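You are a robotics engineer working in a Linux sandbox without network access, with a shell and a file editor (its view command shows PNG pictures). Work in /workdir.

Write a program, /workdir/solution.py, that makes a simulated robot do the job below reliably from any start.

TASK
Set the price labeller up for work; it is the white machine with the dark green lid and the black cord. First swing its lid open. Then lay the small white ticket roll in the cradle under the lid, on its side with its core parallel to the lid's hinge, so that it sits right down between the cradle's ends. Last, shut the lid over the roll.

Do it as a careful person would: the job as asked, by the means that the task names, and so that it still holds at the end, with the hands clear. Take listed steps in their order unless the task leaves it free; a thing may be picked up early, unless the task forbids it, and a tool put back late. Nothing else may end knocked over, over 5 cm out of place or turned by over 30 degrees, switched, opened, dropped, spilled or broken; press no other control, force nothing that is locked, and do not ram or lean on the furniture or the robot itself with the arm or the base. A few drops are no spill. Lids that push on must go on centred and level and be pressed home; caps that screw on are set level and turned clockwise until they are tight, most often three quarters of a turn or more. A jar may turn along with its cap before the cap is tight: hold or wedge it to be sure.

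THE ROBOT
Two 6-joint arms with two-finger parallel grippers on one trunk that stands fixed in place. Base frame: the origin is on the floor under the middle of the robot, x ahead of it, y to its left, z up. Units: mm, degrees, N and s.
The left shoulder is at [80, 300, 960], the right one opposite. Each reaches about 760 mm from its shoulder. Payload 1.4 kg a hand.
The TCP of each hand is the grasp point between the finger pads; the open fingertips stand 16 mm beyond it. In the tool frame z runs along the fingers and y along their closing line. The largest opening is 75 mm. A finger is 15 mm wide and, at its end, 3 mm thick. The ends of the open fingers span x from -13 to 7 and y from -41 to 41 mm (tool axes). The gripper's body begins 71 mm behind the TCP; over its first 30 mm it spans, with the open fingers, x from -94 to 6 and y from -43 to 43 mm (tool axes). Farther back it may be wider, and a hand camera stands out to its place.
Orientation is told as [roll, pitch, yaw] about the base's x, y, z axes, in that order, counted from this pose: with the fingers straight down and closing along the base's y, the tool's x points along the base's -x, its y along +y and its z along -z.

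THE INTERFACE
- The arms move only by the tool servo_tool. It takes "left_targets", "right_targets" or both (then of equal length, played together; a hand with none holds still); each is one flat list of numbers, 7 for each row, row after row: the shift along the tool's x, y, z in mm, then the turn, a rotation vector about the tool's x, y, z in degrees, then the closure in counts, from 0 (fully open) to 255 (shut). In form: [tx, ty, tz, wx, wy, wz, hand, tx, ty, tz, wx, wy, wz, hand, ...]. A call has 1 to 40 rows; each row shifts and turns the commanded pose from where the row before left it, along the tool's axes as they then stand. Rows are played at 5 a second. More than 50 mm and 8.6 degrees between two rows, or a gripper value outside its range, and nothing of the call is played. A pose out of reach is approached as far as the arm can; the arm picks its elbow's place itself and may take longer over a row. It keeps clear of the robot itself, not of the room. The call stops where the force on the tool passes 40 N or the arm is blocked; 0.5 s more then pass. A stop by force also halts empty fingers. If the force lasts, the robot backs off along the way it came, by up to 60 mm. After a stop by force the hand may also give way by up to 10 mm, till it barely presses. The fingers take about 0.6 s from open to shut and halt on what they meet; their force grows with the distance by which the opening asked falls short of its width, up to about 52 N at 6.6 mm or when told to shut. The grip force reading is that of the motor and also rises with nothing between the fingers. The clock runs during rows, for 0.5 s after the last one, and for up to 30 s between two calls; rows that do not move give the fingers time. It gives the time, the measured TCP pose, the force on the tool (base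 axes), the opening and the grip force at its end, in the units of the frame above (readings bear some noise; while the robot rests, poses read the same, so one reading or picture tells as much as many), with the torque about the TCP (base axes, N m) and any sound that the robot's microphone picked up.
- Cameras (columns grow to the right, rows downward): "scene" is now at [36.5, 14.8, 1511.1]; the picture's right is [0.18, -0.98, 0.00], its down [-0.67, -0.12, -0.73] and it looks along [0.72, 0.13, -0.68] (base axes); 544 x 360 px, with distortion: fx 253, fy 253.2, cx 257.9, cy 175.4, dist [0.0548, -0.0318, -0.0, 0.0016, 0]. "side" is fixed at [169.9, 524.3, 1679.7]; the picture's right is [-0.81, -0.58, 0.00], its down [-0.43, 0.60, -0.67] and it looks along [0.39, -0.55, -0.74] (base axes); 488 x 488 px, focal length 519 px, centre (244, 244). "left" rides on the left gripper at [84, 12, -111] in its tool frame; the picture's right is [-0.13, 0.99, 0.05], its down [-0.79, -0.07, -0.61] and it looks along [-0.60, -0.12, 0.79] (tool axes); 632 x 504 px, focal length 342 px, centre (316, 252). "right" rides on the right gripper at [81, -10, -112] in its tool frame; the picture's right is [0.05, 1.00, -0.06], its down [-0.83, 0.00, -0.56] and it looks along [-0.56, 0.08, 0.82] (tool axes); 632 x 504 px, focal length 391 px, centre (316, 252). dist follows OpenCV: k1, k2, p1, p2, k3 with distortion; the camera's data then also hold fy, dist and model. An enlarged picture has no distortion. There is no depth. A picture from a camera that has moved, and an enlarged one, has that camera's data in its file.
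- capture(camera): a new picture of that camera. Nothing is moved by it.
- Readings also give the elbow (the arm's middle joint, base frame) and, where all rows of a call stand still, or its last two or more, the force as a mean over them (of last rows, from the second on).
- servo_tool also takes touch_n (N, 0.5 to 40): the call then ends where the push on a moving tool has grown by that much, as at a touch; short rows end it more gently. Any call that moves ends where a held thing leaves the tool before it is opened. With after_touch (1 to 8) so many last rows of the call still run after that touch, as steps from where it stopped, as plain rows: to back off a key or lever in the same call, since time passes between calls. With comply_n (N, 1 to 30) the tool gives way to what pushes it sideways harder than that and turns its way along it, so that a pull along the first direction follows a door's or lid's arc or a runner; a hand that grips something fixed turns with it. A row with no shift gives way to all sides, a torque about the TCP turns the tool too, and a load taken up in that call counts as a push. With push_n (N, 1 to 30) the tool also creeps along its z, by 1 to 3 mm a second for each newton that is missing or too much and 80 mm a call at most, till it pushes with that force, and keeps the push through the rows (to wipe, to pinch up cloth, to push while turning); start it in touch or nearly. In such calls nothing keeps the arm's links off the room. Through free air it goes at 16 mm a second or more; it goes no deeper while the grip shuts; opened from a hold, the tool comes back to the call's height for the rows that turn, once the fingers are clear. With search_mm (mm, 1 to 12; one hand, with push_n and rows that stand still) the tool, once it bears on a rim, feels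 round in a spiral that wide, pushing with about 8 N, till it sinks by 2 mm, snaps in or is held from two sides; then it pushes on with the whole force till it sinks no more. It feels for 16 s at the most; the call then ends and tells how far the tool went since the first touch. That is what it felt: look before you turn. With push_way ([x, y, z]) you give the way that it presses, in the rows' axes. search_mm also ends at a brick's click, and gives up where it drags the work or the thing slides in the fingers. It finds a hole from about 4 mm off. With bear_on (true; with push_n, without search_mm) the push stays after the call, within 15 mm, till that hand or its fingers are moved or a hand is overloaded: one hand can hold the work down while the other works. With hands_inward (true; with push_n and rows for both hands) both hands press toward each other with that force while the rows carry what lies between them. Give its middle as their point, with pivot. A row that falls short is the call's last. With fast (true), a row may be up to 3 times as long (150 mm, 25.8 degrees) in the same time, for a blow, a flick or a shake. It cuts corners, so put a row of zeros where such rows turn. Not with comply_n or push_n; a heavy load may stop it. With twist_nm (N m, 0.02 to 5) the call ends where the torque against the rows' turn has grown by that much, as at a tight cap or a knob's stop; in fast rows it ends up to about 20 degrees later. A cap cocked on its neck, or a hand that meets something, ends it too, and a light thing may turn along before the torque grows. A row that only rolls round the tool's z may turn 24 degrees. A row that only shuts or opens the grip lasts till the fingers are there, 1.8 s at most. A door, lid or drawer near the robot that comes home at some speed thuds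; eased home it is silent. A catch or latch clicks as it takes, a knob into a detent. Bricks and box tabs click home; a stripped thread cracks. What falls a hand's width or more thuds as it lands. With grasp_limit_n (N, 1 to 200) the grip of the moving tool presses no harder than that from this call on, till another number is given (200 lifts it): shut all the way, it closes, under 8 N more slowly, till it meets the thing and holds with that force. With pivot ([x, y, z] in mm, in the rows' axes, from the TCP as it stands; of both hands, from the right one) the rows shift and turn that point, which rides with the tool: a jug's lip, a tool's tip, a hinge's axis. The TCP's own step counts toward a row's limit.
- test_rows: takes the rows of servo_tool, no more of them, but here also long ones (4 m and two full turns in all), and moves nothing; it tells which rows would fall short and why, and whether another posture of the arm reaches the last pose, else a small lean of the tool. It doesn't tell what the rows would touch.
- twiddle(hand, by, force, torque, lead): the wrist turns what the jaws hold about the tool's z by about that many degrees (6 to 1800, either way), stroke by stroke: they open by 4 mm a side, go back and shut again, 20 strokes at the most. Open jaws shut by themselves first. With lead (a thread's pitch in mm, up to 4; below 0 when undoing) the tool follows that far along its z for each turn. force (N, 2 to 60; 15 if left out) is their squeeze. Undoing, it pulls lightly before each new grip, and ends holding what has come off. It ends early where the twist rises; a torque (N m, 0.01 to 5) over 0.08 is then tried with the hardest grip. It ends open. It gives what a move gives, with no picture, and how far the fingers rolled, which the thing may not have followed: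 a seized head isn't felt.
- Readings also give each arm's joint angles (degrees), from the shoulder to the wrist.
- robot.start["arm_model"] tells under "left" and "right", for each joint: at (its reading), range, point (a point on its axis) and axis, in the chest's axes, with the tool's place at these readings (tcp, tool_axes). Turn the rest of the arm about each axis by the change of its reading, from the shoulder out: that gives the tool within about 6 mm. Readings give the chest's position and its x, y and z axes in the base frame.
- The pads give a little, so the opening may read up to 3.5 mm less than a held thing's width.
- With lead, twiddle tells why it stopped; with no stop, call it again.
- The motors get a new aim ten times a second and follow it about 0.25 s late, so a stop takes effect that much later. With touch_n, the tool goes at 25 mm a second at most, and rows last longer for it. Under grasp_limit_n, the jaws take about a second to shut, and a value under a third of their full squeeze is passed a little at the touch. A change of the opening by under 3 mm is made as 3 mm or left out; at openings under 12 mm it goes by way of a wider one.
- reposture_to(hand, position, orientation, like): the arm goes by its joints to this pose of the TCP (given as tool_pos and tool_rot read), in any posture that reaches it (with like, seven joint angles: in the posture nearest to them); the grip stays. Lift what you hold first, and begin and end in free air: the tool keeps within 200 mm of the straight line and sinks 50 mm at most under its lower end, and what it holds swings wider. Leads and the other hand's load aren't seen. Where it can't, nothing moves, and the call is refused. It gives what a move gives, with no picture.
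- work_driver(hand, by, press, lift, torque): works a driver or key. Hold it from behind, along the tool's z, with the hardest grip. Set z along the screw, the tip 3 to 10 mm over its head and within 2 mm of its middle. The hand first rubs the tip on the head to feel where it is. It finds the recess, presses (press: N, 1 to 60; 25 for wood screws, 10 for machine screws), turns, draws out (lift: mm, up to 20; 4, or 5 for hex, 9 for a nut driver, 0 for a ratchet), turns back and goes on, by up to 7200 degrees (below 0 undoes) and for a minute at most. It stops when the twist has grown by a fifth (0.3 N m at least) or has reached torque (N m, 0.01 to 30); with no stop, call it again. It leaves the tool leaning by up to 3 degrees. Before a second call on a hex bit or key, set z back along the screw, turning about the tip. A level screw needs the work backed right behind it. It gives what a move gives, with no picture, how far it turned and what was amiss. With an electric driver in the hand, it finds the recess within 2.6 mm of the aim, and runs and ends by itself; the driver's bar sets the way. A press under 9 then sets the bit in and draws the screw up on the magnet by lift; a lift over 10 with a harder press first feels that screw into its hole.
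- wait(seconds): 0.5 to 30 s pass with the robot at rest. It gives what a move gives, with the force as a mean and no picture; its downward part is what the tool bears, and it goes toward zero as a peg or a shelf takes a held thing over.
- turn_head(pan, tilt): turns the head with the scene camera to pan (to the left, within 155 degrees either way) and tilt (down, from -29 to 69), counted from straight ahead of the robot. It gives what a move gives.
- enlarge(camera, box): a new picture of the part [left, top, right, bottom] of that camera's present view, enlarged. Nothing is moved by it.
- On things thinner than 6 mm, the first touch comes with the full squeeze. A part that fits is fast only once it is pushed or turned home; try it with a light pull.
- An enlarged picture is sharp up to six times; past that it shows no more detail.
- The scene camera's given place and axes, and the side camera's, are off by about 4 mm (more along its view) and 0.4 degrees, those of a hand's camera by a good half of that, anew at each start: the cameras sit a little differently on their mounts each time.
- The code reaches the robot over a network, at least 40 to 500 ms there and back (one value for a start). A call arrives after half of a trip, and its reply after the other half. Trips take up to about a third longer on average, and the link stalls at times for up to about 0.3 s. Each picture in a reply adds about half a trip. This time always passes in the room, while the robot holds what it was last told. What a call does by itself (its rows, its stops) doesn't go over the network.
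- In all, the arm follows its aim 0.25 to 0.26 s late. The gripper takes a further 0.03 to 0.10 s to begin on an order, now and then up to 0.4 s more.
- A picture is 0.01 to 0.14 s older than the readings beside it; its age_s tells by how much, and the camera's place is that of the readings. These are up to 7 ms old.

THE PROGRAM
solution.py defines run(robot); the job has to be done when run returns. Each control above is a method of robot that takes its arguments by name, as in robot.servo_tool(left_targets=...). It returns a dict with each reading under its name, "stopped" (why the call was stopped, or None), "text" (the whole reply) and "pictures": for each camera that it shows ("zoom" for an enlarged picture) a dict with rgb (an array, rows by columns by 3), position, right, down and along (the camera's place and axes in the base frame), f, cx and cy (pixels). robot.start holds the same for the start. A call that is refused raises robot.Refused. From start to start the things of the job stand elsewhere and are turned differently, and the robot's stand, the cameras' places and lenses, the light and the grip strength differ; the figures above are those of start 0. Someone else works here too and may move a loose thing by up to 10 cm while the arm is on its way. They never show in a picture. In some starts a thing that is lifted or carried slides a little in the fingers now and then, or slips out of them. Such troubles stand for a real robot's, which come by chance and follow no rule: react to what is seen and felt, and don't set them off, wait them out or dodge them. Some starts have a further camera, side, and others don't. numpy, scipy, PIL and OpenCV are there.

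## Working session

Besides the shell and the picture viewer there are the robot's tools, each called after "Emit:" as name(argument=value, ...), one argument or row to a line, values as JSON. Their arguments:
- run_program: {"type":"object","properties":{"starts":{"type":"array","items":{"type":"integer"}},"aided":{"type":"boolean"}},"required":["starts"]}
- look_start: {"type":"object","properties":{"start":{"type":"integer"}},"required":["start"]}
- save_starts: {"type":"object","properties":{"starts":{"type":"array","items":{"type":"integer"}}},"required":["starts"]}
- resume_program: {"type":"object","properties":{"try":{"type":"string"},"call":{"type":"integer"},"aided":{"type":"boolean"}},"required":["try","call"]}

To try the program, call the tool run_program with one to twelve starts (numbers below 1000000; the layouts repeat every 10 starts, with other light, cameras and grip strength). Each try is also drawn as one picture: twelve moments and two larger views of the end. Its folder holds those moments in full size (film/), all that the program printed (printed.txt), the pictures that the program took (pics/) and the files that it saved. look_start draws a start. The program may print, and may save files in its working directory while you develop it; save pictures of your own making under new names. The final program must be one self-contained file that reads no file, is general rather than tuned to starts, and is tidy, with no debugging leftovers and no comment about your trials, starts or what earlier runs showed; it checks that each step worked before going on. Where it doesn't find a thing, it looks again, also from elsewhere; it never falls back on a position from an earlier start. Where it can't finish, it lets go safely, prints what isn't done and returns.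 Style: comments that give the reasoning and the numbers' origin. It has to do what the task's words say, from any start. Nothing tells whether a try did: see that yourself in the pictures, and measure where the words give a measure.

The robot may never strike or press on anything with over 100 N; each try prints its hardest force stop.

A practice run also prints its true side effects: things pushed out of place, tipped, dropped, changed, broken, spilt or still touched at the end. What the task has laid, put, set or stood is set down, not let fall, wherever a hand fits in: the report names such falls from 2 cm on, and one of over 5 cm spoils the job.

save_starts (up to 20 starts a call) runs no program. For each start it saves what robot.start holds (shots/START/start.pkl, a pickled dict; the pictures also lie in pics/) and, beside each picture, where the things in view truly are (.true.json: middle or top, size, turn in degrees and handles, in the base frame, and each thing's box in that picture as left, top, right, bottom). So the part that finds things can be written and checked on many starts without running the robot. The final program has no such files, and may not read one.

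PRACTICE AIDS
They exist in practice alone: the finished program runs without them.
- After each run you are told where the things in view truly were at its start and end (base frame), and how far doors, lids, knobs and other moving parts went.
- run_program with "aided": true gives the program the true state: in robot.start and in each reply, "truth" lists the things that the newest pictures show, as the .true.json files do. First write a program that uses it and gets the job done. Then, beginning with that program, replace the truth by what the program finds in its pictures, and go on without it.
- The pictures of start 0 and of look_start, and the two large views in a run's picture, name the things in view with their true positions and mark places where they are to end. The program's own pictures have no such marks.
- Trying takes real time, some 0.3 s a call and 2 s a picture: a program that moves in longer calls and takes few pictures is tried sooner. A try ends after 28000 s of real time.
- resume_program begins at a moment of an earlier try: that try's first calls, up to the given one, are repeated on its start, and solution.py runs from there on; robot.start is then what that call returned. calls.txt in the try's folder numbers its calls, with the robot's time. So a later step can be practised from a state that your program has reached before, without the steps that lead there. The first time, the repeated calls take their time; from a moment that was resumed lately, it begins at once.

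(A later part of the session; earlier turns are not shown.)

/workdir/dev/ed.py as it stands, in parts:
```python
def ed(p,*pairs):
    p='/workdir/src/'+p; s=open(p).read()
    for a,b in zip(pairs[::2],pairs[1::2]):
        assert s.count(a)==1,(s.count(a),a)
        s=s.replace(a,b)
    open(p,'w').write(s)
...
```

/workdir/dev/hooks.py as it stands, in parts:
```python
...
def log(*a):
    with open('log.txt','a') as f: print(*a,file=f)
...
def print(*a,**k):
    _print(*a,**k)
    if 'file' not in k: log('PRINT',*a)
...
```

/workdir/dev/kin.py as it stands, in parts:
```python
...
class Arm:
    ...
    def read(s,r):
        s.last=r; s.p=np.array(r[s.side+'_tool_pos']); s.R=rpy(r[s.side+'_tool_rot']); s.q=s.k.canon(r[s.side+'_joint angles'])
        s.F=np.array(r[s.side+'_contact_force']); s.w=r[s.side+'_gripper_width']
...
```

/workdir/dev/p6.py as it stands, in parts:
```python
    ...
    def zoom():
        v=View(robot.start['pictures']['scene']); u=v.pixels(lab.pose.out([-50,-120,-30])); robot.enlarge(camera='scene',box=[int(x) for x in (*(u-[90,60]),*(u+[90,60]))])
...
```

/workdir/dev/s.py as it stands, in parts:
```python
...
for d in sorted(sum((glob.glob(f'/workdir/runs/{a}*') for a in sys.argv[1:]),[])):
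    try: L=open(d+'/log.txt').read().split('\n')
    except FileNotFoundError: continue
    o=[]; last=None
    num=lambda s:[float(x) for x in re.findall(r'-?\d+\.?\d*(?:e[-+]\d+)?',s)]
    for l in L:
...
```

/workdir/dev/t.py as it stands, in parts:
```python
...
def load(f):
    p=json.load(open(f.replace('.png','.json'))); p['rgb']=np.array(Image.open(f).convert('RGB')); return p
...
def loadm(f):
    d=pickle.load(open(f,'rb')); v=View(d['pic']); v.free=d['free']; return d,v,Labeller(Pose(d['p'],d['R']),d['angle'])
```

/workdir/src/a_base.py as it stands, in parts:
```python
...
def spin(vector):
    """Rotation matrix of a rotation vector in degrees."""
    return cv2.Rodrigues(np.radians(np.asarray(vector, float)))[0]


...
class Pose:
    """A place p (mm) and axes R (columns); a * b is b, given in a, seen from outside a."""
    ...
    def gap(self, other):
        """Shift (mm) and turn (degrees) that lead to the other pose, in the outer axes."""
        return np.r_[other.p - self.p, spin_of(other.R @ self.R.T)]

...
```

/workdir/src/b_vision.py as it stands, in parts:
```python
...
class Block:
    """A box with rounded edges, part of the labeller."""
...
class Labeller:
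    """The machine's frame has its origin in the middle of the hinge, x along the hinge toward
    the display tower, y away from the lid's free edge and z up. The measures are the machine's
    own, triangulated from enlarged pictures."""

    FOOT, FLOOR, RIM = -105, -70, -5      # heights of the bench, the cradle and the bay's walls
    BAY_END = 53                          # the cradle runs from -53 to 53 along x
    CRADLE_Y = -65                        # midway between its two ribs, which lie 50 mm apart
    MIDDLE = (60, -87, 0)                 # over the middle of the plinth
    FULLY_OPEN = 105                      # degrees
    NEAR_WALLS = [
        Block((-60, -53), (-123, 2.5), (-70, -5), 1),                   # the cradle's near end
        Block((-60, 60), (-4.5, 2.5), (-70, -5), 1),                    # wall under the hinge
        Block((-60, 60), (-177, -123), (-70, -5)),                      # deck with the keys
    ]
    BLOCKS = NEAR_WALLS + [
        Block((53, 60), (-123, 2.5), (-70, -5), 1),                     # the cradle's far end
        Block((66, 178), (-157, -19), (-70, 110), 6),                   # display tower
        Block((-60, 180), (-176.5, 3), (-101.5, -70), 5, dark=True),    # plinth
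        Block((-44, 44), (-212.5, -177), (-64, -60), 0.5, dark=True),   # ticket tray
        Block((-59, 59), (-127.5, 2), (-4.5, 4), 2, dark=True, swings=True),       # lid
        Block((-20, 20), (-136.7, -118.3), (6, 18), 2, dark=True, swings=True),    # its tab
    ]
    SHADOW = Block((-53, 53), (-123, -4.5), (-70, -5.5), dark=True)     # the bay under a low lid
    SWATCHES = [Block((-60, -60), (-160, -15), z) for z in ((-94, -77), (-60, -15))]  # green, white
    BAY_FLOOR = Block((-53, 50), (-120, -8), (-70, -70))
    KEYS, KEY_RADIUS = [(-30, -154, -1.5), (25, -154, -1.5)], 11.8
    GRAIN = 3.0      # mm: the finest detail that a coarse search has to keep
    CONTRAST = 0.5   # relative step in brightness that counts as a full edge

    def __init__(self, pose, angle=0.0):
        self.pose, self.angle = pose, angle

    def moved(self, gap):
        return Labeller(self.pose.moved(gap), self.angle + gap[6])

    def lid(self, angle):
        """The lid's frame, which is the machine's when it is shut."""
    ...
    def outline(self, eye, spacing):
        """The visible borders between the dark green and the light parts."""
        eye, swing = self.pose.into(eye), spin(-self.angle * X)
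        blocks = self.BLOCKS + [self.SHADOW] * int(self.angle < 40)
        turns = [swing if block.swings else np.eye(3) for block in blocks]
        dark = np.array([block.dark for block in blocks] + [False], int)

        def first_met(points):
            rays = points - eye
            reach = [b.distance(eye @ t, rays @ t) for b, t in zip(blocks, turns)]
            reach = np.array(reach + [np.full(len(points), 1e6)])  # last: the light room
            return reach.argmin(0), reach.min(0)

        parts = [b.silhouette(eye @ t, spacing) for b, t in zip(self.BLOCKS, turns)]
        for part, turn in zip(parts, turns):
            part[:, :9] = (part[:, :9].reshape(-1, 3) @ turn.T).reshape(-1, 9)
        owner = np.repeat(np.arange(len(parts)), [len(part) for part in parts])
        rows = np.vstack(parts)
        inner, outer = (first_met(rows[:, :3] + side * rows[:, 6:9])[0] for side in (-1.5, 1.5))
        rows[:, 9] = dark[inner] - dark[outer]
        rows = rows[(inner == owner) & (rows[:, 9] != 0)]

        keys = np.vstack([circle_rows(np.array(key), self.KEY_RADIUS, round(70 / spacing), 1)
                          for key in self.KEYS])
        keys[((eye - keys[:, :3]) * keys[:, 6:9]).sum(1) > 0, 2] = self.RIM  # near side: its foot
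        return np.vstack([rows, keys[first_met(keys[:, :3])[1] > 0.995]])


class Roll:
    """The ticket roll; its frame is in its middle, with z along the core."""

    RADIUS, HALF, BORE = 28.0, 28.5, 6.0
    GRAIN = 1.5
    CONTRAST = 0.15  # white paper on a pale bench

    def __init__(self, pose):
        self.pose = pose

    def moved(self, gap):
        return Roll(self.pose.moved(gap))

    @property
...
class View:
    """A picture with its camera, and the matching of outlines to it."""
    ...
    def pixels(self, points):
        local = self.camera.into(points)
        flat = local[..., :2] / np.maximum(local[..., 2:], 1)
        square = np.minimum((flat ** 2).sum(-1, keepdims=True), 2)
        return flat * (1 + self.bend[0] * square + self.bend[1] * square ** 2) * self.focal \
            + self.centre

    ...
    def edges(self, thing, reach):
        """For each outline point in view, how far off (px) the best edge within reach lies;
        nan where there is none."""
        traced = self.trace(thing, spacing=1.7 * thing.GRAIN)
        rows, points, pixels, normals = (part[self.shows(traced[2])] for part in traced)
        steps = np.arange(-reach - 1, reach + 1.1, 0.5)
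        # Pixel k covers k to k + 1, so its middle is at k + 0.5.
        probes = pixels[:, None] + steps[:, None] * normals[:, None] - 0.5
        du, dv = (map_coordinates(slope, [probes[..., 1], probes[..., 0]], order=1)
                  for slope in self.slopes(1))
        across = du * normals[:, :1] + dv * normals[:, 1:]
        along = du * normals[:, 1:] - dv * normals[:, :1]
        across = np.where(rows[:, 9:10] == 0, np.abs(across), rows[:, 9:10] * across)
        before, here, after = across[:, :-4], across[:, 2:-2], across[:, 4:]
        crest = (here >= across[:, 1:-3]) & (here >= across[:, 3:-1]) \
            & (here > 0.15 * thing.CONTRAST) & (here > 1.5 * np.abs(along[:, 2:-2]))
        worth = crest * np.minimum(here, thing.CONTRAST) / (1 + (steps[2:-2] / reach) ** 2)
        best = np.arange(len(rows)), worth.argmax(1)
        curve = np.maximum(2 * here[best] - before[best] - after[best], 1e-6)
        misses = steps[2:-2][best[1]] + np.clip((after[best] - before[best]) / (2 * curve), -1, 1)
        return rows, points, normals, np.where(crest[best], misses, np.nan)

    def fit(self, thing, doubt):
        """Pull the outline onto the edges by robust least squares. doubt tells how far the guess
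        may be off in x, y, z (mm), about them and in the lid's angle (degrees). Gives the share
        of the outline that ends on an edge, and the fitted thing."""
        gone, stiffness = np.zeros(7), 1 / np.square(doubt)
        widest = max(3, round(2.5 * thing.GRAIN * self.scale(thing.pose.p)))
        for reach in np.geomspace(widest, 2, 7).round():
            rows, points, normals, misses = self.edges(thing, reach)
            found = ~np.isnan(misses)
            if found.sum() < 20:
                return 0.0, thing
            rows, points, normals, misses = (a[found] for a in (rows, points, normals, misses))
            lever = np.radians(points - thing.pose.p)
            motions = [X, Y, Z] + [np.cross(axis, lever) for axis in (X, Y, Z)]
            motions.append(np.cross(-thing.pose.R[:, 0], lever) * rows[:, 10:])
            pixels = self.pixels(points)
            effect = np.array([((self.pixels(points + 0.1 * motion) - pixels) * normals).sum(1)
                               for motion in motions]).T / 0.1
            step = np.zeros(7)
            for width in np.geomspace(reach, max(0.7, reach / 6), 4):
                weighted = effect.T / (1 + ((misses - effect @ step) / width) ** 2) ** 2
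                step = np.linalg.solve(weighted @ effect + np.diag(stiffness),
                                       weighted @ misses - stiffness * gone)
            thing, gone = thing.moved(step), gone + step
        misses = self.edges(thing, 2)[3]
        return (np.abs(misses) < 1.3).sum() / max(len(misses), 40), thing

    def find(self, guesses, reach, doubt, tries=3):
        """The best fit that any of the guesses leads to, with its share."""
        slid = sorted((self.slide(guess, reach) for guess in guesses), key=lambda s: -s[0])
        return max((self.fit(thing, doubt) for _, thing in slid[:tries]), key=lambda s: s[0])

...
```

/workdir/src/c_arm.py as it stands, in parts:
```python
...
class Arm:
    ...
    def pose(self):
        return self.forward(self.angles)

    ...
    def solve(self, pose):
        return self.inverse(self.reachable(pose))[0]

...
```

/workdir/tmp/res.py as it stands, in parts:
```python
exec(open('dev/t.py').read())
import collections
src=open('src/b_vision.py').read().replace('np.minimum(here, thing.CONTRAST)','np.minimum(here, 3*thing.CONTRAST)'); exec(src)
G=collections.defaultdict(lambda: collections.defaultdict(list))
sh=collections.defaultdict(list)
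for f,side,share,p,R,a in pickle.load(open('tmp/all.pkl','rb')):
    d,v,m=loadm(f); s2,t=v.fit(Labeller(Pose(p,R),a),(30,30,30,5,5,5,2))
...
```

```bash
cd /workdir && cat > tmp/ba.py <<'E'
exec(open('dev/t.py').read())
import collections,re
src=open('src/b_vision.py').read().replace('np.minimum(here, thing.CONTRAST)','np.minimum(here, 3*thing.CONTRAST)')
src=src.replace('rows[:, 10:])','rows[:, 10:11])').replace("        rows = rows[(inner == owner)","        rows = np.c_[rows,owner]\n        rows = rows[(inner == owner)").replace("        return np.vstack([rows, keys[","        keys=np.c_[keys,np.full(len(keys),-1)]\n        return np.vstack([rows, keys[")
exec(src)
P=dict(wx=60,ix=53,wy=2.5,iy=-4.5,by=-123,dy=-177,floor=-70,rim=-5,px=60,py0=-176.5,py1=3,pz=-101.5,tx=44,ty=-212.5,tz0=-64,tz1=-60,lx=59,ly0=-127.5,ly1=2,lz0=-4.5,lz1=4,ax=20,ay0=-136.7,ay1=-118.3,az0=6,az1=18,k0=-30,k1=25,ky=-154,kz=-1.5,kr=11.8,kr1=11.8)
P0=dict(P)
SPEC=[(('-wx','-ix'),('by','wy'),('floor','rim')),(('-wx','wx'),('iy','wy'),('floor','rim')),(('-wx','wx'),('dy','by'),('floor','rim')),(('ix','wx'),('by','wy'),('floor','rim')),(('66','178'),('-157','-19'),('floor','110')),(('-px','180'),('py0','py1'),('pz','floor')),(('-tx','tx'),('ty','dy'),('tz0','tz1')),(('-lx','lx'),('ly0','ly1'),('lz0','lz1')),(('-ax','ax'),('ay0','ay1'),('az0','az1'))]
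def apply():
    for b,s in zip(Labeller.BLOCKS,SPEC): b.low,b.high=np.array([[eval(e,{},P) for e in ax] for ax in s],float).T
    Labeller.KEYS=[(P['k0'],P['ky'],P['kz']),(P['k1'],P['ky'],P['kz'])]; Labeller.KEY_RADIUS=P['kr']; Labeller.RIM=P['rim']
    Labeller.SHADOW=Block((-P['ix'],P['ix']),(P['by'],P['iy']),(P['floor'],P['rim']-.5),dark=True)
names=list(P); idx={n:i for i,n in enumerate(names)}
V=[]
for f,side,share,p,R,a in pickle.load(open('tmp/all.pkl','rb')):
    if share<0.7: continue
    d,v,m=loadm(f); v.rgb=None; V.append([side[0]+('shut' if a<4 else 'ajar' if a<40 else 'open'),v,Labeller(Pose(p,R),a),(30,30,30,5,5,5,2)])
V=[x for i,x in enumerate(V) if x[0][0]=='r' or i%2]
for d in sorted(glob.glob('runs/02[34]*')):
    H=[[float(x) for x in re.findall(r'-?\d+\.?\d*',l)] for l in open(d+'/log.txt') if l.startswith('HEAD')]
    Zs=sorted(glob.glob(d+'/pics/*zoom.png'))
    for h,z in ((H[0],Zs[0]),(H[-1],Zs[-1]),(H[-2],Zs[-3])):
        v=View(load(z)); v.rgb=None; s,t=v.find([Labeller(Pose(h[:3],spin(h[3]*Z)),h[4])],5,(30,30,15,.5,.5,8,10))
        if s>.55: V.append(['h'+('shut' if h[4]<4 else 'ajar' if h[4]<40 else 'open'),v,t,(30,30,15,.5,.5,8,10)])
for it in range(4):
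    A=np.zeros((len(P),len(P))); b=np.zeros(len(P)); sh=collections.defaultdict(list)
    for e in V:
        cls,v,t,doubt=e; s,t=v.fit(t,doubt); e[2]=t; sh[cls].append(s)
        rows,pts,n,mi=v.edges(t,3); ok=~np.isnan(mi); rows,pts,n,mi=rows[ok],pts[ok],n[ok],mi[ok]
        px=v.pixels(pts); eff=lambda m:((v.pixels(pts+0.1*m)-px)*n).sum(1)/0.1
        lever=np.radians(pts-t.pose.p)
        J=np.array([eff(m) for m in [X,Y,Z]+[np.cross(a,lever) for a in (X,Y,Z)]+[np.cross(-t.pose.R[:,0],lever)*rows[:,10:11]]]).T
        M=np.zeros((len(P),len(rows),3)); sw=spin(-t.angle*X)
        for i,r in enumerate(rows):
            o=int(r[11]); T=sw if r[10] else np.eye(3); nl=r[6:9]@T
            if o<0:
                M[idx['k1' if r[0]>0 else 'k0'],i]=X; M[idx['ky'],i]=Y; M[idx['kz' if abs(r[2]-P['kz'])<1e-6 else 'rim'],i]=Z; M[idx['kr'],i]=nl
            else:
                for k in range(3):
                    if abs(nl[k])>1e-6:
                        ex=SPEC[o][k][int(nl[k]>0)]; nm=ex.lstrip('-')
                        if nm in idx: M[idx[nm],i]+=T[:,k]*(-1 if ex[0]=='-' else 1)
        K=np.array([eff(m@t.pose.R.T) for m in M]).T
        w=1/(1+(mi/2)**2)
        pri=1/np.square(doubt); rhs=np.zeros(7)
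        if 'shut' in cls: pri[6]=1e3; rhs[6]=-t.angle*1e3
        Ji=np.linalg.inv((J.T*w)@J+np.diag(pri)); KJ=(K.T*w)@J
        A+=(K.T*w)@K-KJ@Ji@KJ.T; b+=(K.T*w)@mi-KJ@Ji@((J.T*w)@mi+rhs)
    cur=np.array([P[n]-P0[n] for n in names]); lam=6
    st=np.linalg.solve(A+lam*np.eye(len(P)),b-lam*cur)
    for n,s in zip(names,st): P[n]+=s
    apply()
    print({c:(len(s),round(float(np.mean(s)),3),round(float(np.min(s)),2)) for c,s in sorted(sh.items())})
print(' '.join(f'{n}={P[n]:.1f}({P[n]-P0[n]:+.1f})' for n in names))
E
time python3 tmp/ba.py
```

```text
{'hajar': (10, 0.741, 0.72), 'hopen': (19, 0.712, 0.66), 'hshut': (31, 0.732, 0.64), 'lajar': (22, 0.848, 0.78), 'lopen': (48, 0.829, 0.76), 'lshut': (28, 0.788, 0.71), 'rajar': (7, 0.712, 0.65), 'rshut': (11, 0.804, 0.76)}
{'hajar': (10, 0.786, 0.74), 'hopen': (19, 0.784, 0.69), 'hshut': (31, 0.815, 0.71), 'lajar': (22, 0.913, 0.83), 'lopen': (48, 0.87, 0.8), 'lshut': (28, 0.865, 0.77), 'rajar': (7, 0.733, 0.63), 'rshut': (11, 0.844, 0.81)}
{'hajar': (10, 0.892, 0.88), 'hopen': (19, 0.81, 0.74), 'hshut': (31, 0.863, 0.73), 'lajar': (22, 0.904, 0.84), 'lopen': (48, 0.868, 0.78), 'lshut': (28, 0.868, 0.79), 'rajar': (7, 0.748, 0.63), 'rshut': (11, 0.837, 0.79)}
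{'hajar': (10, 0.891, 0.87), 'hopen': (19, 0.804, 0.73), 'hshut': (31, 0.865, 0.77), 'lajar': (22, 0.9, 0.84), 'lopen': (48, 0.876, 0.77), 'lshut': (28, 0.88, 0.79), 'rajar': (7, 0.761, 0.66), 'rshut': (11, 0.828, 0.78)}
wx=59.7(-0.3) ix=54.1(+1.1) wy=1.8(-0.7) iy=-5.2(-0.7) by=-122.2(+0.8) dy=-177.4(-0.4) floor=-69.2(+0.8) rim=-4.2(+0.8) px=65.8(+5.8) py0=-175.0(+1.5) py1=0.5(-2.5) pz=-97.1(+4.4) tx=45.4(+1.4) ty=-211.9(+0.6) tz0=-63.6(+0.4) tz1=-60.2(-0.2) lx=60.2(+1.2) ly0=-126.9(+0.6) ly1=2.2(+0.2) lz0=-3.3(+1.2) lz1=4.1(+0.1) ax=18.6(-1.4) ay0=-135.9(+0.8) ay1=-117.7(+0.6) az0=5.2(-0.8) az1=17.4(-0.6) k0=-29.3(+0.7) k1=24.8(-0.2) ky=-153.2(+0.8) kz=-1.5(+0.0) kr=11.7(-0.1) kr1=11.8(+0.0)
real	0m28.933s
user	0m28.536s
sys	0m0.564s
```

```bash
cd /workdir && sed -i "s/(('-px','180')/(('-wx','180')/" tmp/ba.py && python3 tmp/ba.py | tail -2; for r in 2 3.5; do sed "s/^names=list(P)/Labeller.BLOCKS[5].radius=$r\nnames=list(P)/" tmp/ba.py > tmp/ba2.py; python3 tmp/ba2.py | tail -2; done;  sed "s/^names=list(P)/Labeller.BLOCKS[5].radius=3.5; Labeller.BLOCKS[7].radius=3\nnames=list(P)/" tmp/ba.py > tmp/ba2.py; python3 tmp/ba2.py | tail -2
```

```text
{'hajar': (10, 0.794, 0.75), 'hopen': (19, 0.776, 0.72), 'hshut': (31, 0.831, 0.72), 'lajar': (22, 0.913, 0.83), 'lopen': (48, 0.883, 0.79), 'lshut': (28, 0.886, 0.74), 'rajar': (7, 0.745, 0.66), 'rshut': (11, 0.808, 0.75)}
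wx=61.4(+1.4) ix=54.3(+1.3) wy=1.9(-0.6) iy=-5.4(-0.9) by=-122.1(+0.9) dy=-176.6(+0.4) floor=-67.9(+2.1) rim=-4.3(+0.7) px=60.0(+0.0) py0=-175.9(+0.6) py1=1.6(-1.4) pz=-100.4(+1.1) tx=46.0(+2.0) ty=-211.6(+0.9) tz0=-63.2(+0.8) tz1=-59.9(+0.1) lx=60.8(+1.8) ly0=-126.7(+0.8) ly1=2.2(+0.2) lz0=-3.2(+1.3) lz1=3.9(-0.1) ax=18.8(-1.2) ay0=-135.6(+1.1) ay1=-117.6(+0.7) az0=5.1(-0.9) az1=17.3(-0.7) k0=-29.4(+0.6) k1=25.0(+0.0) ky=-153.0(+1.0) kz=-1.4(+0.1) kr=11.6(-0.2) kr1=11.8(+0.0)
{'hajar': (10, 0.901, 0.87), 'hopen': (19, 0.814, 0.73), 'hshut': (31, 0.863, 0.77), 'lajar': (22, 0.862, 0.77), 'lopen': (48, 0.835, 0.69), 'lshut': (28, 0.875, 0.74), 'rajar': (7, 0.771, 0.67), 'rshut': (11, 0.789, 0.74)}
wx=61.1(+1.1) ix=54.5(+1.5) wy=1.4(-1.1) iy=-5.2(-0.7) by=-122.2(+0.8) dy=-177.1(-0.1) floor=-68.5(+1.5) rim=-4.2(+0.8) px=60.0(+0.0) py0=-175.8(+0.7) py1=1.4(-1.6) pz=-100.0(+1.5) tx=46.0(+2.0) ty=-212.1(+0.4) tz0=-63.4(+0.6) tz1=-60.0(+0.0) lx=61.1(+2.1) ly0=-126.9(+0.6) ly1=2.7(+0.7) lz0=-3.0(+1.5) lz1=4.0(+0.0) ax=18.8(-1.2) ay0=-135.8(+0.9) ay1=-117.6(+0.7) az0=5.2(-0.8) az1=17.5(-0.5) k0=-29.6(+0.4) k1=25.0(+0.0) ky=-153.3(+0.7) kz=-1.3(+0.2) kr=11.7(-0.1) kr1=11.8(+0.0)
{'hajar': (10, 0.841, 0.77), 'hopen': (19, 0.798, 0.73), 'hshut': (31, 0.862, 0.73), 'lajar': (22, 0.904, 0.82), 'lopen': (48, 0.88, 0.78), 'lshut': (28, 0.881, 0.74), 'rajar': (7, 0.755, 0.68), 'rshut': (11, 0.805, 0.75)}
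wx=61.2(+1.2) ix=54.5(+1.5) wy=1.8(-0.7) iy=-5.3(-0.8) by=-122.1(+0.9) dy=-176.8(+0.2) floor=-68.2(+1.8) rim=-4.2(+0.8) px=60.0(+0.0) py0=-175.8(+0.7) py1=1.3(-1.7) pz=-100.0(+1.5) tx=46.0(+2.0) ty=-211.7(+0.8) tz0=-63.2(+0.8) tz1=-59.8(+0.2) lx=60.9(+1.9) ly0=-126.8(+0.7) ly1=2.3(+0.3) lz0=-3.1(+1.4) lz1=4.0(+0.0) ax=18.8(-1.2) ay0=-135.7(+1.0) ay1=-117.6(+0.7) az0=5.2(-0.8) az1=17.4(-0.6) k0=-29.5(+0.5) k1=25.0(-0.0) ky=-153.1(+0.9) kz=-1.3(+0.2) kr=11.6(-0.2) kr1=11.8(+0.0)
{'hajar': (10, 0.832, 0.77), 'hopen': (19, 0.791, 0.72), 'hshut': (31, 0.803, 0.72), 'lajar': (22, 0.894, 0.79), 'lopen': (48, 0.885, 0.79), 'lshut': (28, 0.901, 0.79), 'rajar': (7, 0.739, 0.67), 'rshut': (11, 0.807, 0.75)}
wx=61.0(+1.0) ix=56.9(+3.9) wy=1.3(-1.2) iy=-4.9(-0.4) by=-122.6(+0.4) dy=-177.1(-0.1) floor=-68.5(+1.5) rim=-3.7(+1.3) px=60.0(+0.0) py0=-176.1(+0.4) py1=1.2(-1.8) pz=-100.2(+1.3) tx=46.2(+2.2) ty=-212.0(+0.5) tz0=-63.2(+0.8) tz1=-59.6(+0.4) lx=61.0(+2.0) ly0=-126.9(+0.6) ly1=2.4(+0.4) lz0=-3.4(+1.1) lz1=4.6(+0.6) ax=19.0(-1.0) ay0=-135.8(+0.9) ay1=-117.7(+0.6) az0=5.3(-0.7) az1=17.6(-0.4) k0=-30.2(-0.2) k1=24.7(-0.3) ky=-153.2(+0.8) kz=-1.1(+0.4) kr=11.8(-0.0) kr1=11.8(+0.0)
```

```bash
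cd /workdir && cp -r src src_024 && cat dev/ed.py && python3 - <<'E'
exec(open('dev/ed.py').read())
s=open('src/b_vision.py').read()
a=s.index("    NEAR_WALLS = ["); b=s.index("    GRAIN = 3.0")
s=s[:a]+'''    NEAR_WALLS = [
        Block((-61, -54.5), (-122, 2), (-68.5, RIM), 1),                # the cradle's near end
        Block((-61, 61), (-5, 2), (-68.5, RIM), 1),                     # wall under the hinge
        Block((-61, 61), (-177, -122), (-68.5, RIM)),                   # deck with the keys
    ]
    BLOCKS = NEAR_WALLS + [
        Block((54.5, 61), (-122, 2), (-68.5, RIM), 1),                  # the cradle's far end
        Block((66, 178), (-157, -19), (-68.5, 110), 6),                 # display tower
        Block((-61, 180), (-176, 1.5), (-100, -68.5), 3.5, dark=True),  # plinth
        Block((-46, 46), (-212, -177), (-63.5, -60), 0.5, dark=True),   # ticket tray
        Block((-61, 61), (-127, 2.5), (-3, 4), 2, dark=True, swings=True),          # lid
        Block((-19, 19), (-135.5, -117.5), (5, 17.5), 2, dark=True, swings=True),   # its tab
    ]
    SHADOW = Block((-54.5, 54.5), (-122, -5), (FLOOR, RIM - 0.5), dark=True)  # under a low lid
    SWATCHES = [Block((-61, -61), (-160, -15), z) for z in ((-94, -77), (-60, -15))]  # green, white
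    BAY_FLOOR = Block((-53, 50), (-120, -8), (FLOOR, FLOOR))
    KEYS, KEY_RADIUS = [(-29.5, -153, -1.5), (25, -153, -1.5)], 11.7
'''+s[b:]
s=s.replace("FOOT, FLOOR, RIM = -105, -70, -5      #","FOOT, FLOOR, RIM = -105, -70, -4.2    #")
s=s.replace("worth = crest * np.minimum(here, thing.CONTRAST) /","worth = crest * np.minimum(here, thing.CAP) /")
s=s.replace("    CONTRAST = 0.5 ","    CAP=1.5\n    CONTRAST = 0.5 ").replace("    CONTRAST = 0.15","    CAP=0.15\n    CONTRAST = 0.15")
open('src/b_vision.py','w').write(s)
E
cat > tmp/all.py <<'E'
exec(open('dev/t.py').read())
import re,collections
Labeller.CAP=float(sys.argv[1])
old={o[0]:o for o in pickle.load(open('tmp/all.pkl','rb'))}
sh=collections.defaultdict(list)
for f in sorted(old):
    d,v,m=loadm(f)
    doubt = (30, 30, 30, 5, 5, 5, 2)
    guesses = [m.moved(np.r_[x, 0, 0, tilt, 0, 0, 0]) for x in (-25, 0, 25) for tilt in (-4, 0, 4)]
    rough = v.find(guesses, 55, doubt, tries=6)[1]
    guesses = [rough.moved(np.r_[0, 0, 0, 0, pitch, yaw, 0]) for pitch in (-2, 0, 2) for yaw in (-2, 0, 2)]
    share, seen = v.find(guesses, 8, doubt, tries=9)
    o=old[f]; g=Pose(o[3],o[4]).gap(seen.pose); a=seen.angle
    sh[d['side'][0]+('shut' if a<4 else 'ajar' if a<40 else 'open')].append((o[2],share))
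    if d['side']=='right' or np.abs(g[3:]).max()>1.2 or share<.76: print(f[5:],d['side'][0],round(o[2],2),round(share,2),m.pose.gap(seen.pose),g[3:],round(a-m.angle,1))
print({c:(np.mean(s,0).round(2).tolist(),np.min(s,0).round(2).tolist()) for c,s in sh.items()})
E
python3 tmp/all.py 0.5 > tmp/a1.txt & python3 tmp/all.py 1.5 > tmp/a2.txt; wait; cat tmp/a1.txt; echo; cat tmp/a2.txt
```

```text
def ed(p,*pairs):
    p='/workdir/src/'+p; s=open(p).read()
    for a,b in zip(pairs[::2],pairs[1::2]):
        assert s.count(a)==1,(s.count(a),a)
        s=s.replace(a,b)
    open(p,'w').write(s)
def meth(p,name,text):
    """replace a def (method or function) by text"""
    import re
    p='/workdir/src/'+p; L=open(p).read().split('\n')
    i=[k for k,l in enumerate(L) if re.match(r'\s*def '+name+r'\(',l)]; assert len(i)==1,(name,i); i=i[0]
    ind=len(L[i])-len(L[i].lstrip()); j=i+1
    while j<len(L) and (not L[j].strip() or len(L[j])-len(L[j].lstrip())>ind): j+=1
    while not L[j-1].strip(): j-=1
    L[i:j]=text.strip('\n').split('\n') if text else []
    open(p,'w').write('\n'.join(L))
018_start0/m03.pkl l 0.83 0.89 [-9.8 -4.6  9.9  0.3 -1.5  0.5] [ 0.1 -1.2  0.3] 0.2
018_start2/m02.pkl r 0.74 0.72 [-20.6   8.2   6.2  -0.9  -1.2   1.1] [ 0.1 -0.3 -0.2] -0.4
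018_start2/m05.pkl l 0.88 0.92 [-27.3  -4.7   3.5   0.6  -1.3   0.9] [-0.2 -1.4  0.3] 0.2
018_start3/m02.pkl r 0.83 0.79 [ -3.3  -4.3 -12.3   2.9   4.2  -1.5] [-0.5  0.2 -0.5] -0.1
018_start3/m05.pkl l 0.81 0.85 [ 9.6  2.   3.9  0.7 -1.8  1.4] [ 0.1 -1.3  0.7] -0.4
018_start4/m02.pkl r 0.77 0.8 [ 0.3 -0.3 -9.4 -2.8 -2.4 -1.1] [-0.  -0.2  0.1] 0.2
018_start7/m02.pkl l 0.73 0.71 [-10.1  -8.6   5.4  -0.1  -0.5   0. ] [-0.1 -0.2  0.1] -0.2
018_start7/m04.pkl l 0.79 0.86 [-8.8 -2.6 14.9  1.  -1.8  1.3] [ 0.3 -1.3  0.3] -0.0
018_start9/m02.pkl r 0.82 0.85 [-7.3 11.2  9.5  0.2 -1.4  1.5] [ 0.1 -0.3  0.2] -0.0
018_start9/m04.pkl l 0.63 0.63 [39.5  4.  -7.3 -1.1  1.9 -5. ] [-0.1 -1.6  0.1] -1.2
018_start9/m05.pkl l 0.56 0.64 [33.3  7.4 -6.9 -1.3  2.2 -7. ] [-0.7 -0.3 -3.3] -1.4
018_start9/m06.pkl l 0.73 0.7 [ 44.2 -24.    6.8  -2.4   0.4  -8.8] [-0.1 -0.2 -0.3] -0.8
019_start15/m02.pkl r 0.66 0.71 [ 29.2  -3.1 -33.   -1.5  11.2  -1.6] [-0.3  6.9 -0.6] -1.0
019_start15/m04.pkl l 0.92 0.95 [10.4 -1.7  5.2 -0.  -1.3  0.1] [-0.2 -1.3  0.1] -0.7
019_start19/m02.pkl r 0.69 0.71 [-20.    8.3  12.2  -0.2  -1.5   1.2] [ 0.2 -0.2  0.1] 0.1
019_start4/m02.pkl r 0.79 0.79 [ -0.   -0.9 -10.   -2.9  -2.3  -1. ] [ 0.  -0.2  0.2] 0.2
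019_start4/m05.pkl l 0.79 0.95 [-5.   0.7 -8.4  0.8 -0.2  1.6] [ 1.5 -1.7  2.4] -0.6
019_start9/m02.pkl r 0.83 0.85 [-8.1 11.8  8.5  0.2 -1.4  1.6] [ 0.1 -0.3  0.3] -0.0
019_start9/m04.pkl l 0.94 0.95 [19.  12.5  1.7  0.2 -0.9  1. ] [-0.4 -1.3  0.3] -0.6
020_start10/m06.pkl l 0.78 0.87 [ 1.1 -2.7 -5.7 -0.8 -0.9 -1.7] [ 0.2 -1.2  0.6] -1.2
020_start11/m03.pkl l 0.83 0.93 [-17.2   8.6   3.9   0.9  -0.2   1.3] [ 0.  -1.4  0.3] -0.3
020_start12/m02.pkl r 0.7 0.64 [-16.    7.5  20.1  -0.5  -3.4   1.8] [0.2 0.  0.3] -0.7
020_start13/m03.pkl l 0.87 0.89 [-4.4  8.1 -9.5 -0.3  0.3 -0.2] [ 0.1 -1.9  0.6] -1.1
020_start14/m04.pkl r 0.83 0.84 [-10.3  -4.6  -8.1  -2.6  -2.3  -1. ] [ 0.2 -0.1  0.3] 0.3
020_start16/m02.pkl r 0.72 0.74 [-0.6 14.1 20.7 -0.8 -1.2 -1.2] [ 0.4 -0.3  0.2] -0.5
020_start16/m06.pkl l 0.78 0.94 [-5.6  7.3  1.2  0.3 -0.9  1.1] [ 1.2 -1.8  2.2] 0.4
020_start25/m02.pkl r 0.71 0.71 [ 15.7   8.8 -31.9  -1.8   7.7  -2. ] [ 0.1  0.4 -0. ] -0.5
020_start25/m04.pkl l 0.84 0.89 [13.8  7.4 -1.8 -0.4 -1.2 -0.3] [-0.4 -1.7  0. ] -0.8
020_start29/m02.pkl r 0.81 0.81 [-16.7  12.2   1.8   0.   -1.4   2.3] [ 0.2 -0.2  0.2] 0.1
021_start10/m03.pkl l 0.78 0.9 [-0.4 -2.5 -6.  -0.7 -0.7 -1.6] [ 0.  -1.3  0.3] -1.0
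021_start14/m02.pkl l 0.81 0.89 [  1.6 -16.3  -8.4   0.   -0.4  -2. ] [ 0.9 -1.   1.4] -0.6
021_start14/m03.pkl l 0.83 0.83 [-5.1  2.2 -3.4  1.  -0.3  2.1] [ 0.  -1.3  0.2] -0.1
021_start16/m02.pkl l 0.84 0.87 [ 1.7  3.3 -3.5 -1.2 -1.  -1.8] [ 0.2 -1.4  0.3] -0.7
021_start22/m02.pkl r 0.75 0.83 [-0.3  2.4 12.7 -0.9 -3.4  1.3] [ 0.  -0.1  0.1] -0.6
021_start22/m05.pkl l 0.85 0.91 [-0.5 -9.3  1.1 -0.8 -0.9 -0.6] [-0.3 -1.5  0.3] -0.8
021_start22/m06.pkl l 0.89 0.92 [-1.4 -0.8  5.5  0.5 -0.5  1.2] [-0.3 -1.4  0.5] -0.1
021_start27/m02.pkl l 0.78 0.93 [-3.6 -3.5  0.8  0.6 -0.3  0.9] [ 1.2 -2.   1.7] -0.5
022_start10/m03.pkl l 0.8 0.87 [-0.5 -2.3 -5.7 -0.7 -0.8 -1.3] [ 0.1 -1.3  0.3] -1.0
022_start10/m04.pkl l 0.74 0.85 [-1.3  8.7 -2.5 -0.  -1.3  0.4] [-0.  -1.7  0.2] -1.0
022_start22/m02.pkl r 0.75 0.83 [ 0.5  2.1 13.3 -0.9 -3.4  1.3] [ 0.1 -0.1  0.1] -0.6
022_start22/m04.pkl l 0.86 0.92 [-3.  -8.   4.6 -0.1 -1.5  0.2] [ 0.  -2.   0.8] -0.9
022_start22/m05.pkl l 0.88 0.94 [-2.1 -4.5  9.4  0.  -2.6  1. ] [-0.3 -1.4  0.3] -1.1
022_start22/m06.pkl l 0.89 0.91 [-4.5 -7.8 -0.8 -0.1  0.5  0.1] [-0.3 -1.2  0.5] -0.1
022_start27/m02.pkl l 0.85 0.92 [-6.1 -3.9  1.3  0.7 -0.2  0.9] [ 0.3 -1.4  0.3] -0.8
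022_start27/m03.pkl l 0.87 0.93 [  6.6 -12.8   2.   -1.   -0.9  -2. ] [ 0.2 -1.4  0.3] -1.2
022_start38/m03.pkl l 0.82 0.88 [ 4.  14.2 -2.4  0.3 -1.4  0.2] [ 0.3 -1.4  0.5] -1.2
023_start101/m03.pkl l 0.81 0.84 [-5.2 15.1 -5.3 -0.4 -0.3 -0.8] [ 0.2 -2.   0.8] -1.5
023_start212/m02.pkl r 0.71 0.77 [-18.2   1.8   6.8  -0.5  -1.3   1.3] [-0.   0.5 -0.1] -0.3
023_start323/m02.pkl r 0.84 0.78 [  6.9  -3.6 -13.9   2.8   4.2  -2.7] [-0.5  0.2 -0.5] -0.2
023_start434/m02.pkl l 0.89 0.91 [ 8.2 -2.4 -8.   0.8 -0.1  0.5] [ 1.1 -1.7  1.5] -0.4
023_start545/m02.pkl r 0.69 0.69 [  4.6   4.4 -31.3  -1.1   7.9  -1.1] [-0.9  3.3 -1.3] -0.3
023_start545/m04.pkl r 0.67 0.68 [ 3.1  4.9 -1.7 -0.2 -0.1 -0.2] [ 0.7 -3.1  1.5] -8.6
023_start989/m02.pkl r 0.82 0.79 [-6.9  5.  10.2  0.  -1.5  1.6] [ 0.  -0.4  0.1] -0.1
024_start2001/m03.pkl l 0.87 0.88 [-4.6  5.9  4.   0.8 -0.8  1. ] [ 0.1 -1.4  0.6] -0.7
024_start2001/m04.pkl l 0.78 0.84 [-0.   3.1  7.2  0.1 -0.8  0.8] [ 0.1 -1.2  0.5] -0.3
024_start2112/m02.pkl r 0.71 0.69 [-12.9   5.8  16.2  -0.6  -3.4   3.3] [ 0.1 -0.2  2. ] -0.1
024_start2223/m02.pkl r 0.8 0.84 [ 14.  -14.9 -10.    2.7   3.5  -2.5] [ 0.1 -0.4  0.1] -0.2
024_start2223/m05.pkl l 0.86 0.87 [ 5.1 -1.1 -0.2  0.7 -0.8  1.3] [ 0.  -1.2  0.6] -0.6
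024_start2334/m02.pkl l 0.8 0.94 [-5.1  2.8 -3.4  0.4  0.2  0.4] [ 1.2 -1.5  1.8] -0.0
024_start2445/m02.pkl r 0.65 0.66 [ 20.1   2.1 -35.6  -0.7   9.6  -0.4] [ 0.2 -0.3 -0.2] -2.9
024_start2445/m04.pkl r 0.64 0.68 [38.5  6.5 22.   1.4  3.5  1.6] [0.4 0.5 0.9] 1.0
024_start2445/m06.pkl r 0.61 0.73 [37.7  3.1 25.5 -0.3 -1.6  0.4] [ 0.4 -4.   1. ] -2.5
024_start2556/m02.pkl l 0.88 0.96 [ 5.8  2.4 -3.5  0.2 -1.5  0.2] [ 0.3 -2.   0.2] 0.1
024_start2667/m02.pkl l 0.87 0.89 [ 3.2 -1.6 -6.1 -0.3 -0.2 -0.6] [ 0.5 -1.6  0.6] -1.2
024_start2667/m03.pkl l 0.82 0.86 [ 2.1  7.4  4.7  1.2 -0.5  2.3] [ 0.2 -1.4  0.5] -0.0
024_start2778/m02.pkl l 0.82 0.81 [-18.2  -4.   -2.1   1.1  -0.8   1. ] [ 0.4 -1.3  0.6] -0.2
024_start2889/m02.pkl r 0.84 0.83 [-20.    8.4   8.1  -0.   -1.3   1.6] [ 0.1 -0.3  0.1] 0.1
024_start2889/m04.pkl l 0.92 0.94 [ 4.5  9.6  3.1  0.5 -0.3  0.9] [-0.4 -1.2  0.3] -0.6
024_start2889/m05.pkl l 0.85 0.88 [ 9.1  3.3  7.4 -0.3 -0.9  0.3] [-0.3 -1.2  0.4] -0.4
{'lajar': ([0.84, 0.92], [0.56, 0.63]), 'lopen': ([0.84, 0.89], [0.74, 0.79]), 'rajar': ([0.69, 0.72], [0.61, 0.64]), 'lshut': ([0.79, 0.88], [0.69, 0.71]), 'rshut': ([0.79, 0.8], [0.67, 0.68])}

018_start0/m03.pkl l 0.83 0.89 [-9.8 -4.6  9.9  0.3 -1.5  0.5] [ 0.1 -1.2  0.3] 0.2
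018_start2/m02.pkl r 0.74 0.72 [-20.6   8.2   6.2  -0.9  -1.2   1.1] [ 0.1 -0.3 -0.1] -0.4
018_start2/m05.pkl l 0.88 0.92 [-27.3  -4.7   3.5   0.6  -1.3   0.9] [-0.2 -1.3  0.3] 0.2
018_start3/m02.pkl r 0.83 0.79 [ -3.3  -4.3 -12.3   2.9   4.2  -1.6] [-0.5  0.2 -0.5] -0.1
018_start3/m05.pkl l 0.81 0.86 [ 9.7  2.   3.9  0.7 -1.8  1.4] [ 0.1 -1.2  0.7] -0.4
018_start4/m02.pkl r 0.77 0.8 [ 0.3 -0.3 -9.4 -2.8 -2.4 -1.1] [-0.  -0.2  0.1] 0.2
018_start7/m02.pkl l 0.73 0.71 [-10.2  -8.6   5.4  -0.1  -0.5   0. ] [-0.1 -0.2  0.1] -0.2
018_start7/m03.pkl l 0.81 0.89 [-11.   -1.7  12.4   0.7  -1.5   1.5] [ 0.2 -1.3  0.2] -0.1
018_start7/m04.pkl l 0.79 0.86 [-8.8 -2.6 14.9  1.  -1.8  1.3] [ 0.3 -1.3  0.3] -0.0
018_start9/m02.pkl r 0.82 0.85 [-7.3 11.2  9.5  0.2 -1.4  1.5] [ 0.1 -0.3  0.2] -0.0
018_start9/m04.pkl l 0.63 0.63 [38.   5.  -7.1 -0.9  2.1 -4.4] [ 0.1 -1.3  0.7] -1.4
018_start9/m05.pkl l 0.56 0.64 [33.3  7.4 -6.9 -1.3  2.2 -7. ] [-0.7 -0.3 -3.4] -1.4
018_start9/m06.pkl l 0.73 0.7 [ 44.2 -24.    6.8  -2.4   0.4  -8.8] [-0.1 -0.2 -0.3] -0.8
019_start15/m02.pkl r 0.66 0.71 [ 29.2  -3.1 -33.1  -1.6  11.2  -1.7] [-0.4  7.  -0.7] -1.0
019_start15/m04.pkl l 0.92 0.95 [15.8 -3.   1.9 -0.7 -0.4 -1.3] [-0.9 -0.3 -1.3] -0.5
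019_start19/m02.pkl r 0.69 0.71 [-20.    8.3  12.2  -0.2  -1.5   1.2] [ 0.2 -0.2  0.1] 0.1
019_start4/m02.pkl r 0.79 0.79 [ -0.   -0.9 -10.   -2.9  -2.3  -1. ] [ 0.  -0.2  0.2] 0.2
019_start4/m05.pkl l 0.79 0.88 [  0.5   0.3 -12.3  -0.3  -0.   -0. ] [ 0.4 -1.5  0.8] -1.2
019_start9/m02.pkl r 0.83 0.85 [-8.1 11.8  8.5  0.2 -1.4  1.6] [ 0.1 -0.3  0.3] -0.0
019_start9/m04.pkl l 0.94 0.95 [19.  12.5  1.7  0.2 -0.9  1. ] [-0.4 -1.3  0.3] -0.6
020_start10/m06.pkl l 0.78 0.87 [ 1.1 -2.7 -5.7 -0.8 -0.9 -1.7] [ 0.2 -1.2  0.6] -1.2
020_start11/m03.pkl l 0.83 0.93 [-17.2   8.6   3.9   0.9  -0.2   1.3] [ 0.  -1.4  0.3] -0.3
020_start12/m02.pkl r 0.7 0.63 [-15.8   7.5  20.   -0.5  -3.3   1.7] [0.1 0.1 0.3] -0.8
020_start13/m03.pkl l 0.87 0.88 [-4.3  8.1 -9.6 -0.3  0.3 -0.3] [ 0.1 -1.9  0.6] -1.1
020_start14/m04.pkl r 0.83 0.84 [-10.3  -4.5  -8.2  -2.6  -2.3  -1. ] [ 0.2 -0.1  0.3] 0.3
020_start16/m02.pkl r 0.72 0.74 [-0.6 14.1 20.7 -0.8 -1.2 -1.2] [ 0.4 -0.3  0.2] -0.5
020_start16/m06.pkl l 0.78 0.94 [-5.6  7.3  1.2  0.3 -0.9  1.1] [ 1.2 -1.8  2.2] 0.4
020_start25/m02.pkl r 0.71 0.69 [ 15.3   8.8 -31.6  -1.9   7.3  -2.1] [ 0.   0.  -0.1] -7.4
020_start25/m04.pkl l 0.84 0.89 [13.8  7.4 -1.8 -0.4 -1.2 -0.3] [-0.4 -1.7  0. ] -0.8
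020_start29/m02.pkl r 0.81 0.82 [-16.6  12.2   1.8   0.   -1.4   2.3] [ 0.2 -0.2  0.2] 0.1
021_start10/m03.pkl l 0.78 0.9 [-0.4 -2.5 -5.9 -0.7 -0.7 -1.6] [ 0.  -1.3  0.3] -1.0
021_start14/m02.pkl l 0.81 0.89 [  1.6 -16.3  -8.4   0.   -0.4  -2. ] [ 0.9 -1.   1.4] -0.6
021_start14/m03.pkl l 0.83 0.83 [-5.1  2.2 -3.4  1.  -0.3  2.1] [ 0.  -1.3  0.2] -0.1
021_start16/m02.pkl l 0.84 0.87 [ 1.7  3.3 -3.5 -1.2 -1.  -1.8] [ 0.2 -1.4  0.3] -0.7
021_start22/m02.pkl r 0.75 0.83 [-0.4  2.5 12.7 -0.9 -3.4  1.4] [ 0.  -0.1  0.1] -0.6
021_start22/m05.pkl l 0.85 0.91 [-0.5 -9.3  1.1 -0.8 -0.9 -0.6] [-0.3 -1.5  0.3] -0.8
021_start22/m06.pkl l 0.89 0.92 [-1.4 -0.8  5.5  0.5 -0.5  1.2] [-0.3 -1.4  0.5] -0.1
021_start27/m02.pkl l 0.78 0.93 [-3.6 -3.5  0.8  0.6 -0.3  0.9] [ 1.2 -2.   1.7] -0.5
022_start10/m03.pkl l 0.8 0.87 [-0.5 -2.3 -5.7 -0.7 -0.9 -1.4] [ 0.  -1.3  0.3] -1.1
022_start10/m04.pkl l 0.74 0.85 [-1.3  8.7 -2.5 -0.  -1.3  0.4] [-0.  -1.6  0.2] -1.0
022_start22/m02.pkl r 0.75 0.83 [ 0.5  2.1 13.3 -0.9 -3.4  1.3] [ 0.1 -0.1  0.1] -0.6
022_start22/m04.pkl l 0.86 0.9 [-0.9 -8.7  3.  -0.5 -1.3 -0.3] [-0.3 -1.7  0.4] -0.7
022_start22/m05.pkl l 0.88 0.94 [-1.9 -4.5  9.3  0.  -2.5  1. ] [-0.3 -1.3  0.2] -1.1
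022_start22/m06.pkl l 0.89 0.91 [-4.5 -7.8 -0.8 -0.1  0.5  0.1] [-0.3 -1.2  0.5] -0.1
022_start27/m02.pkl l 0.85 0.92 [-6.  -3.9  1.3  0.7 -0.2  0.9] [ 0.3 -1.4  0.2] -0.8
022_start27/m03.pkl l 0.87 0.95 [  0.4 -12.7   5.7   0.1  -1.4  -0.3] [ 1.3 -1.9  2. ] -0.8
022_start38/m03.pkl l 0.82 0.88 [ 4.1 14.2 -2.5  0.3 -1.3  0.2] [ 0.3 -1.4  0.5] -1.2
023_start101/m03.pkl l 0.81 0.84 [-5.2 15.1 -5.3 -0.4 -0.3 -0.8] [ 0.2 -2.   0.8] -1.5
023_start212/m02.pkl r 0.71 0.77 [-18.2   1.8   6.8  -0.5  -1.3   1.3] [-0.   0.5 -0.1] -0.3
023_start323/m02.pkl r 0.84 0.78 [  6.9  -3.6 -13.9   2.7   4.2  -2.7] [-0.6  0.2 -0.5] -0.2
023_start434/m02.pkl l 0.89 0.91 [ 8.2 -2.4 -8.   0.8 -0.1  0.5] [ 1.1 -1.7  1.5] -0.4
023_start545/m02.pkl r 0.69 0.69 [  4.6   4.4 -31.3  -1.1   7.9  -1.1] [-0.9  3.3 -1.3] -0.3
023_start545/m04.pkl r 0.67 0.65 [10.6  3.9 -6.6 -0.6  2.9 -1.4] [ 0.3 -0.2  0.3] -0.7
023_start878/m02.pkl l 0.77 0.85 [-15.1   2.6 -12.3  -0.8   0.1  -0.9] [ 0.4 -1.3  0.7] -1.7
023_start989/m02.pkl r 0.82 0.79 [-6.9  5.  10.2  0.  -1.5  1.6] [ 0.  -0.4  0.1] -0.1
024_start2001/m03.pkl l 0.87 0.88 [-4.6  5.9  4.   0.8 -0.8  1. ] [ 0.1 -1.4  0.6] -0.7
024_start2001/m04.pkl l 0.78 0.84 [-0.   3.1  7.2  0.1 -0.8  0.8] [ 0.1 -1.2  0.5] -0.3
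024_start2112/m02.pkl r 0.71 0.69 [-11.1   5.1  16.   -0.8  -2.9   2.1] [-0.   0.3  0.8] -0.6
024_start2223/m02.pkl r 0.8 0.84 [ 14.  -14.9  -9.9   2.7   3.5  -2.5] [ 0.1 -0.4  0.1] -0.2
024_start2223/m05.pkl l 0.86 0.87 [ 5.1 -1.1 -0.2  0.7 -0.9  1.3] [ 0.1 -1.3  0.7] -0.6
024_start2334/m02.pkl l 0.8 0.94 [-6.   2.8 -2.7  0.5  0.2  0.6] [ 1.4 -1.5  2. ] 0.0
024_start2445/m02.pkl r 0.65 0.65 [ 19.9   2.2 -35.6  -0.4   9.8  -0. ] [ 0.5 -0.1  0.1] -2.7
024_start2445/m04.pkl r 0.64 0.7 [33.9  6.3 25.1  0.9  0.2  0.4] [-0.2 -2.7 -0.3] 0.3
024_start2445/m06.pkl r 0.61 0.73 [37.7  3.1 25.5 -0.3 -1.7  0.4] [ 0.4 -4.   1. ] -2.5
024_start2556/m02.pkl l 0.88 0.96 [ 5.8  2.4 -3.5  0.2 -1.5  0.2] [ 0.3 -2.   0.2] 0.1
024_start2667/m02.pkl l 0.87 0.89 [ 3.2 -1.6 -6.1 -0.3 -0.2 -0.6] [ 0.5 -1.6  0.6] -1.2
024_start2667/m03.pkl l 0.82 0.86 [ 2.1  7.4  4.7  1.2 -0.5  2.3] [ 0.2 -1.4  0.5] -0.0
024_start2778/m02.pkl l 0.82 0.81 [-18.2  -4.   -2.1   1.1  -0.8   1. ] [ 0.4 -1.3  0.6] -0.2
024_start2889/m02.pkl r 0.84 0.83 [-20.    8.4   8.1  -0.   -1.3   1.6] [ 0.1 -0.3  0.1] 0.1
024_start2889/m04.pkl l 0.92 0.94 [ 4.5  9.6  3.1  0.5 -0.3  0.9] [-0.4 -1.2  0.3] -0.6
024_start2889/m05.pkl l 0.85 0.88 [ 9.1  3.3  7.4 -0.3 -0.9  0.3] [-0.3 -1.2  0.4] -0.4
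{'lajar': ([0.84, 0.92], [0.56, 0.63]), 'lopen': ([0.84, 0.89], [0.74, 0.79]), 'rajar': ([0.69, 0.72], [0.61, 0.63]), 'lshut': ([0.79, 0.88], [0.69, 0.71]), 'rshut': ([0.8, 0.8], [0.69, 0.69])}
```

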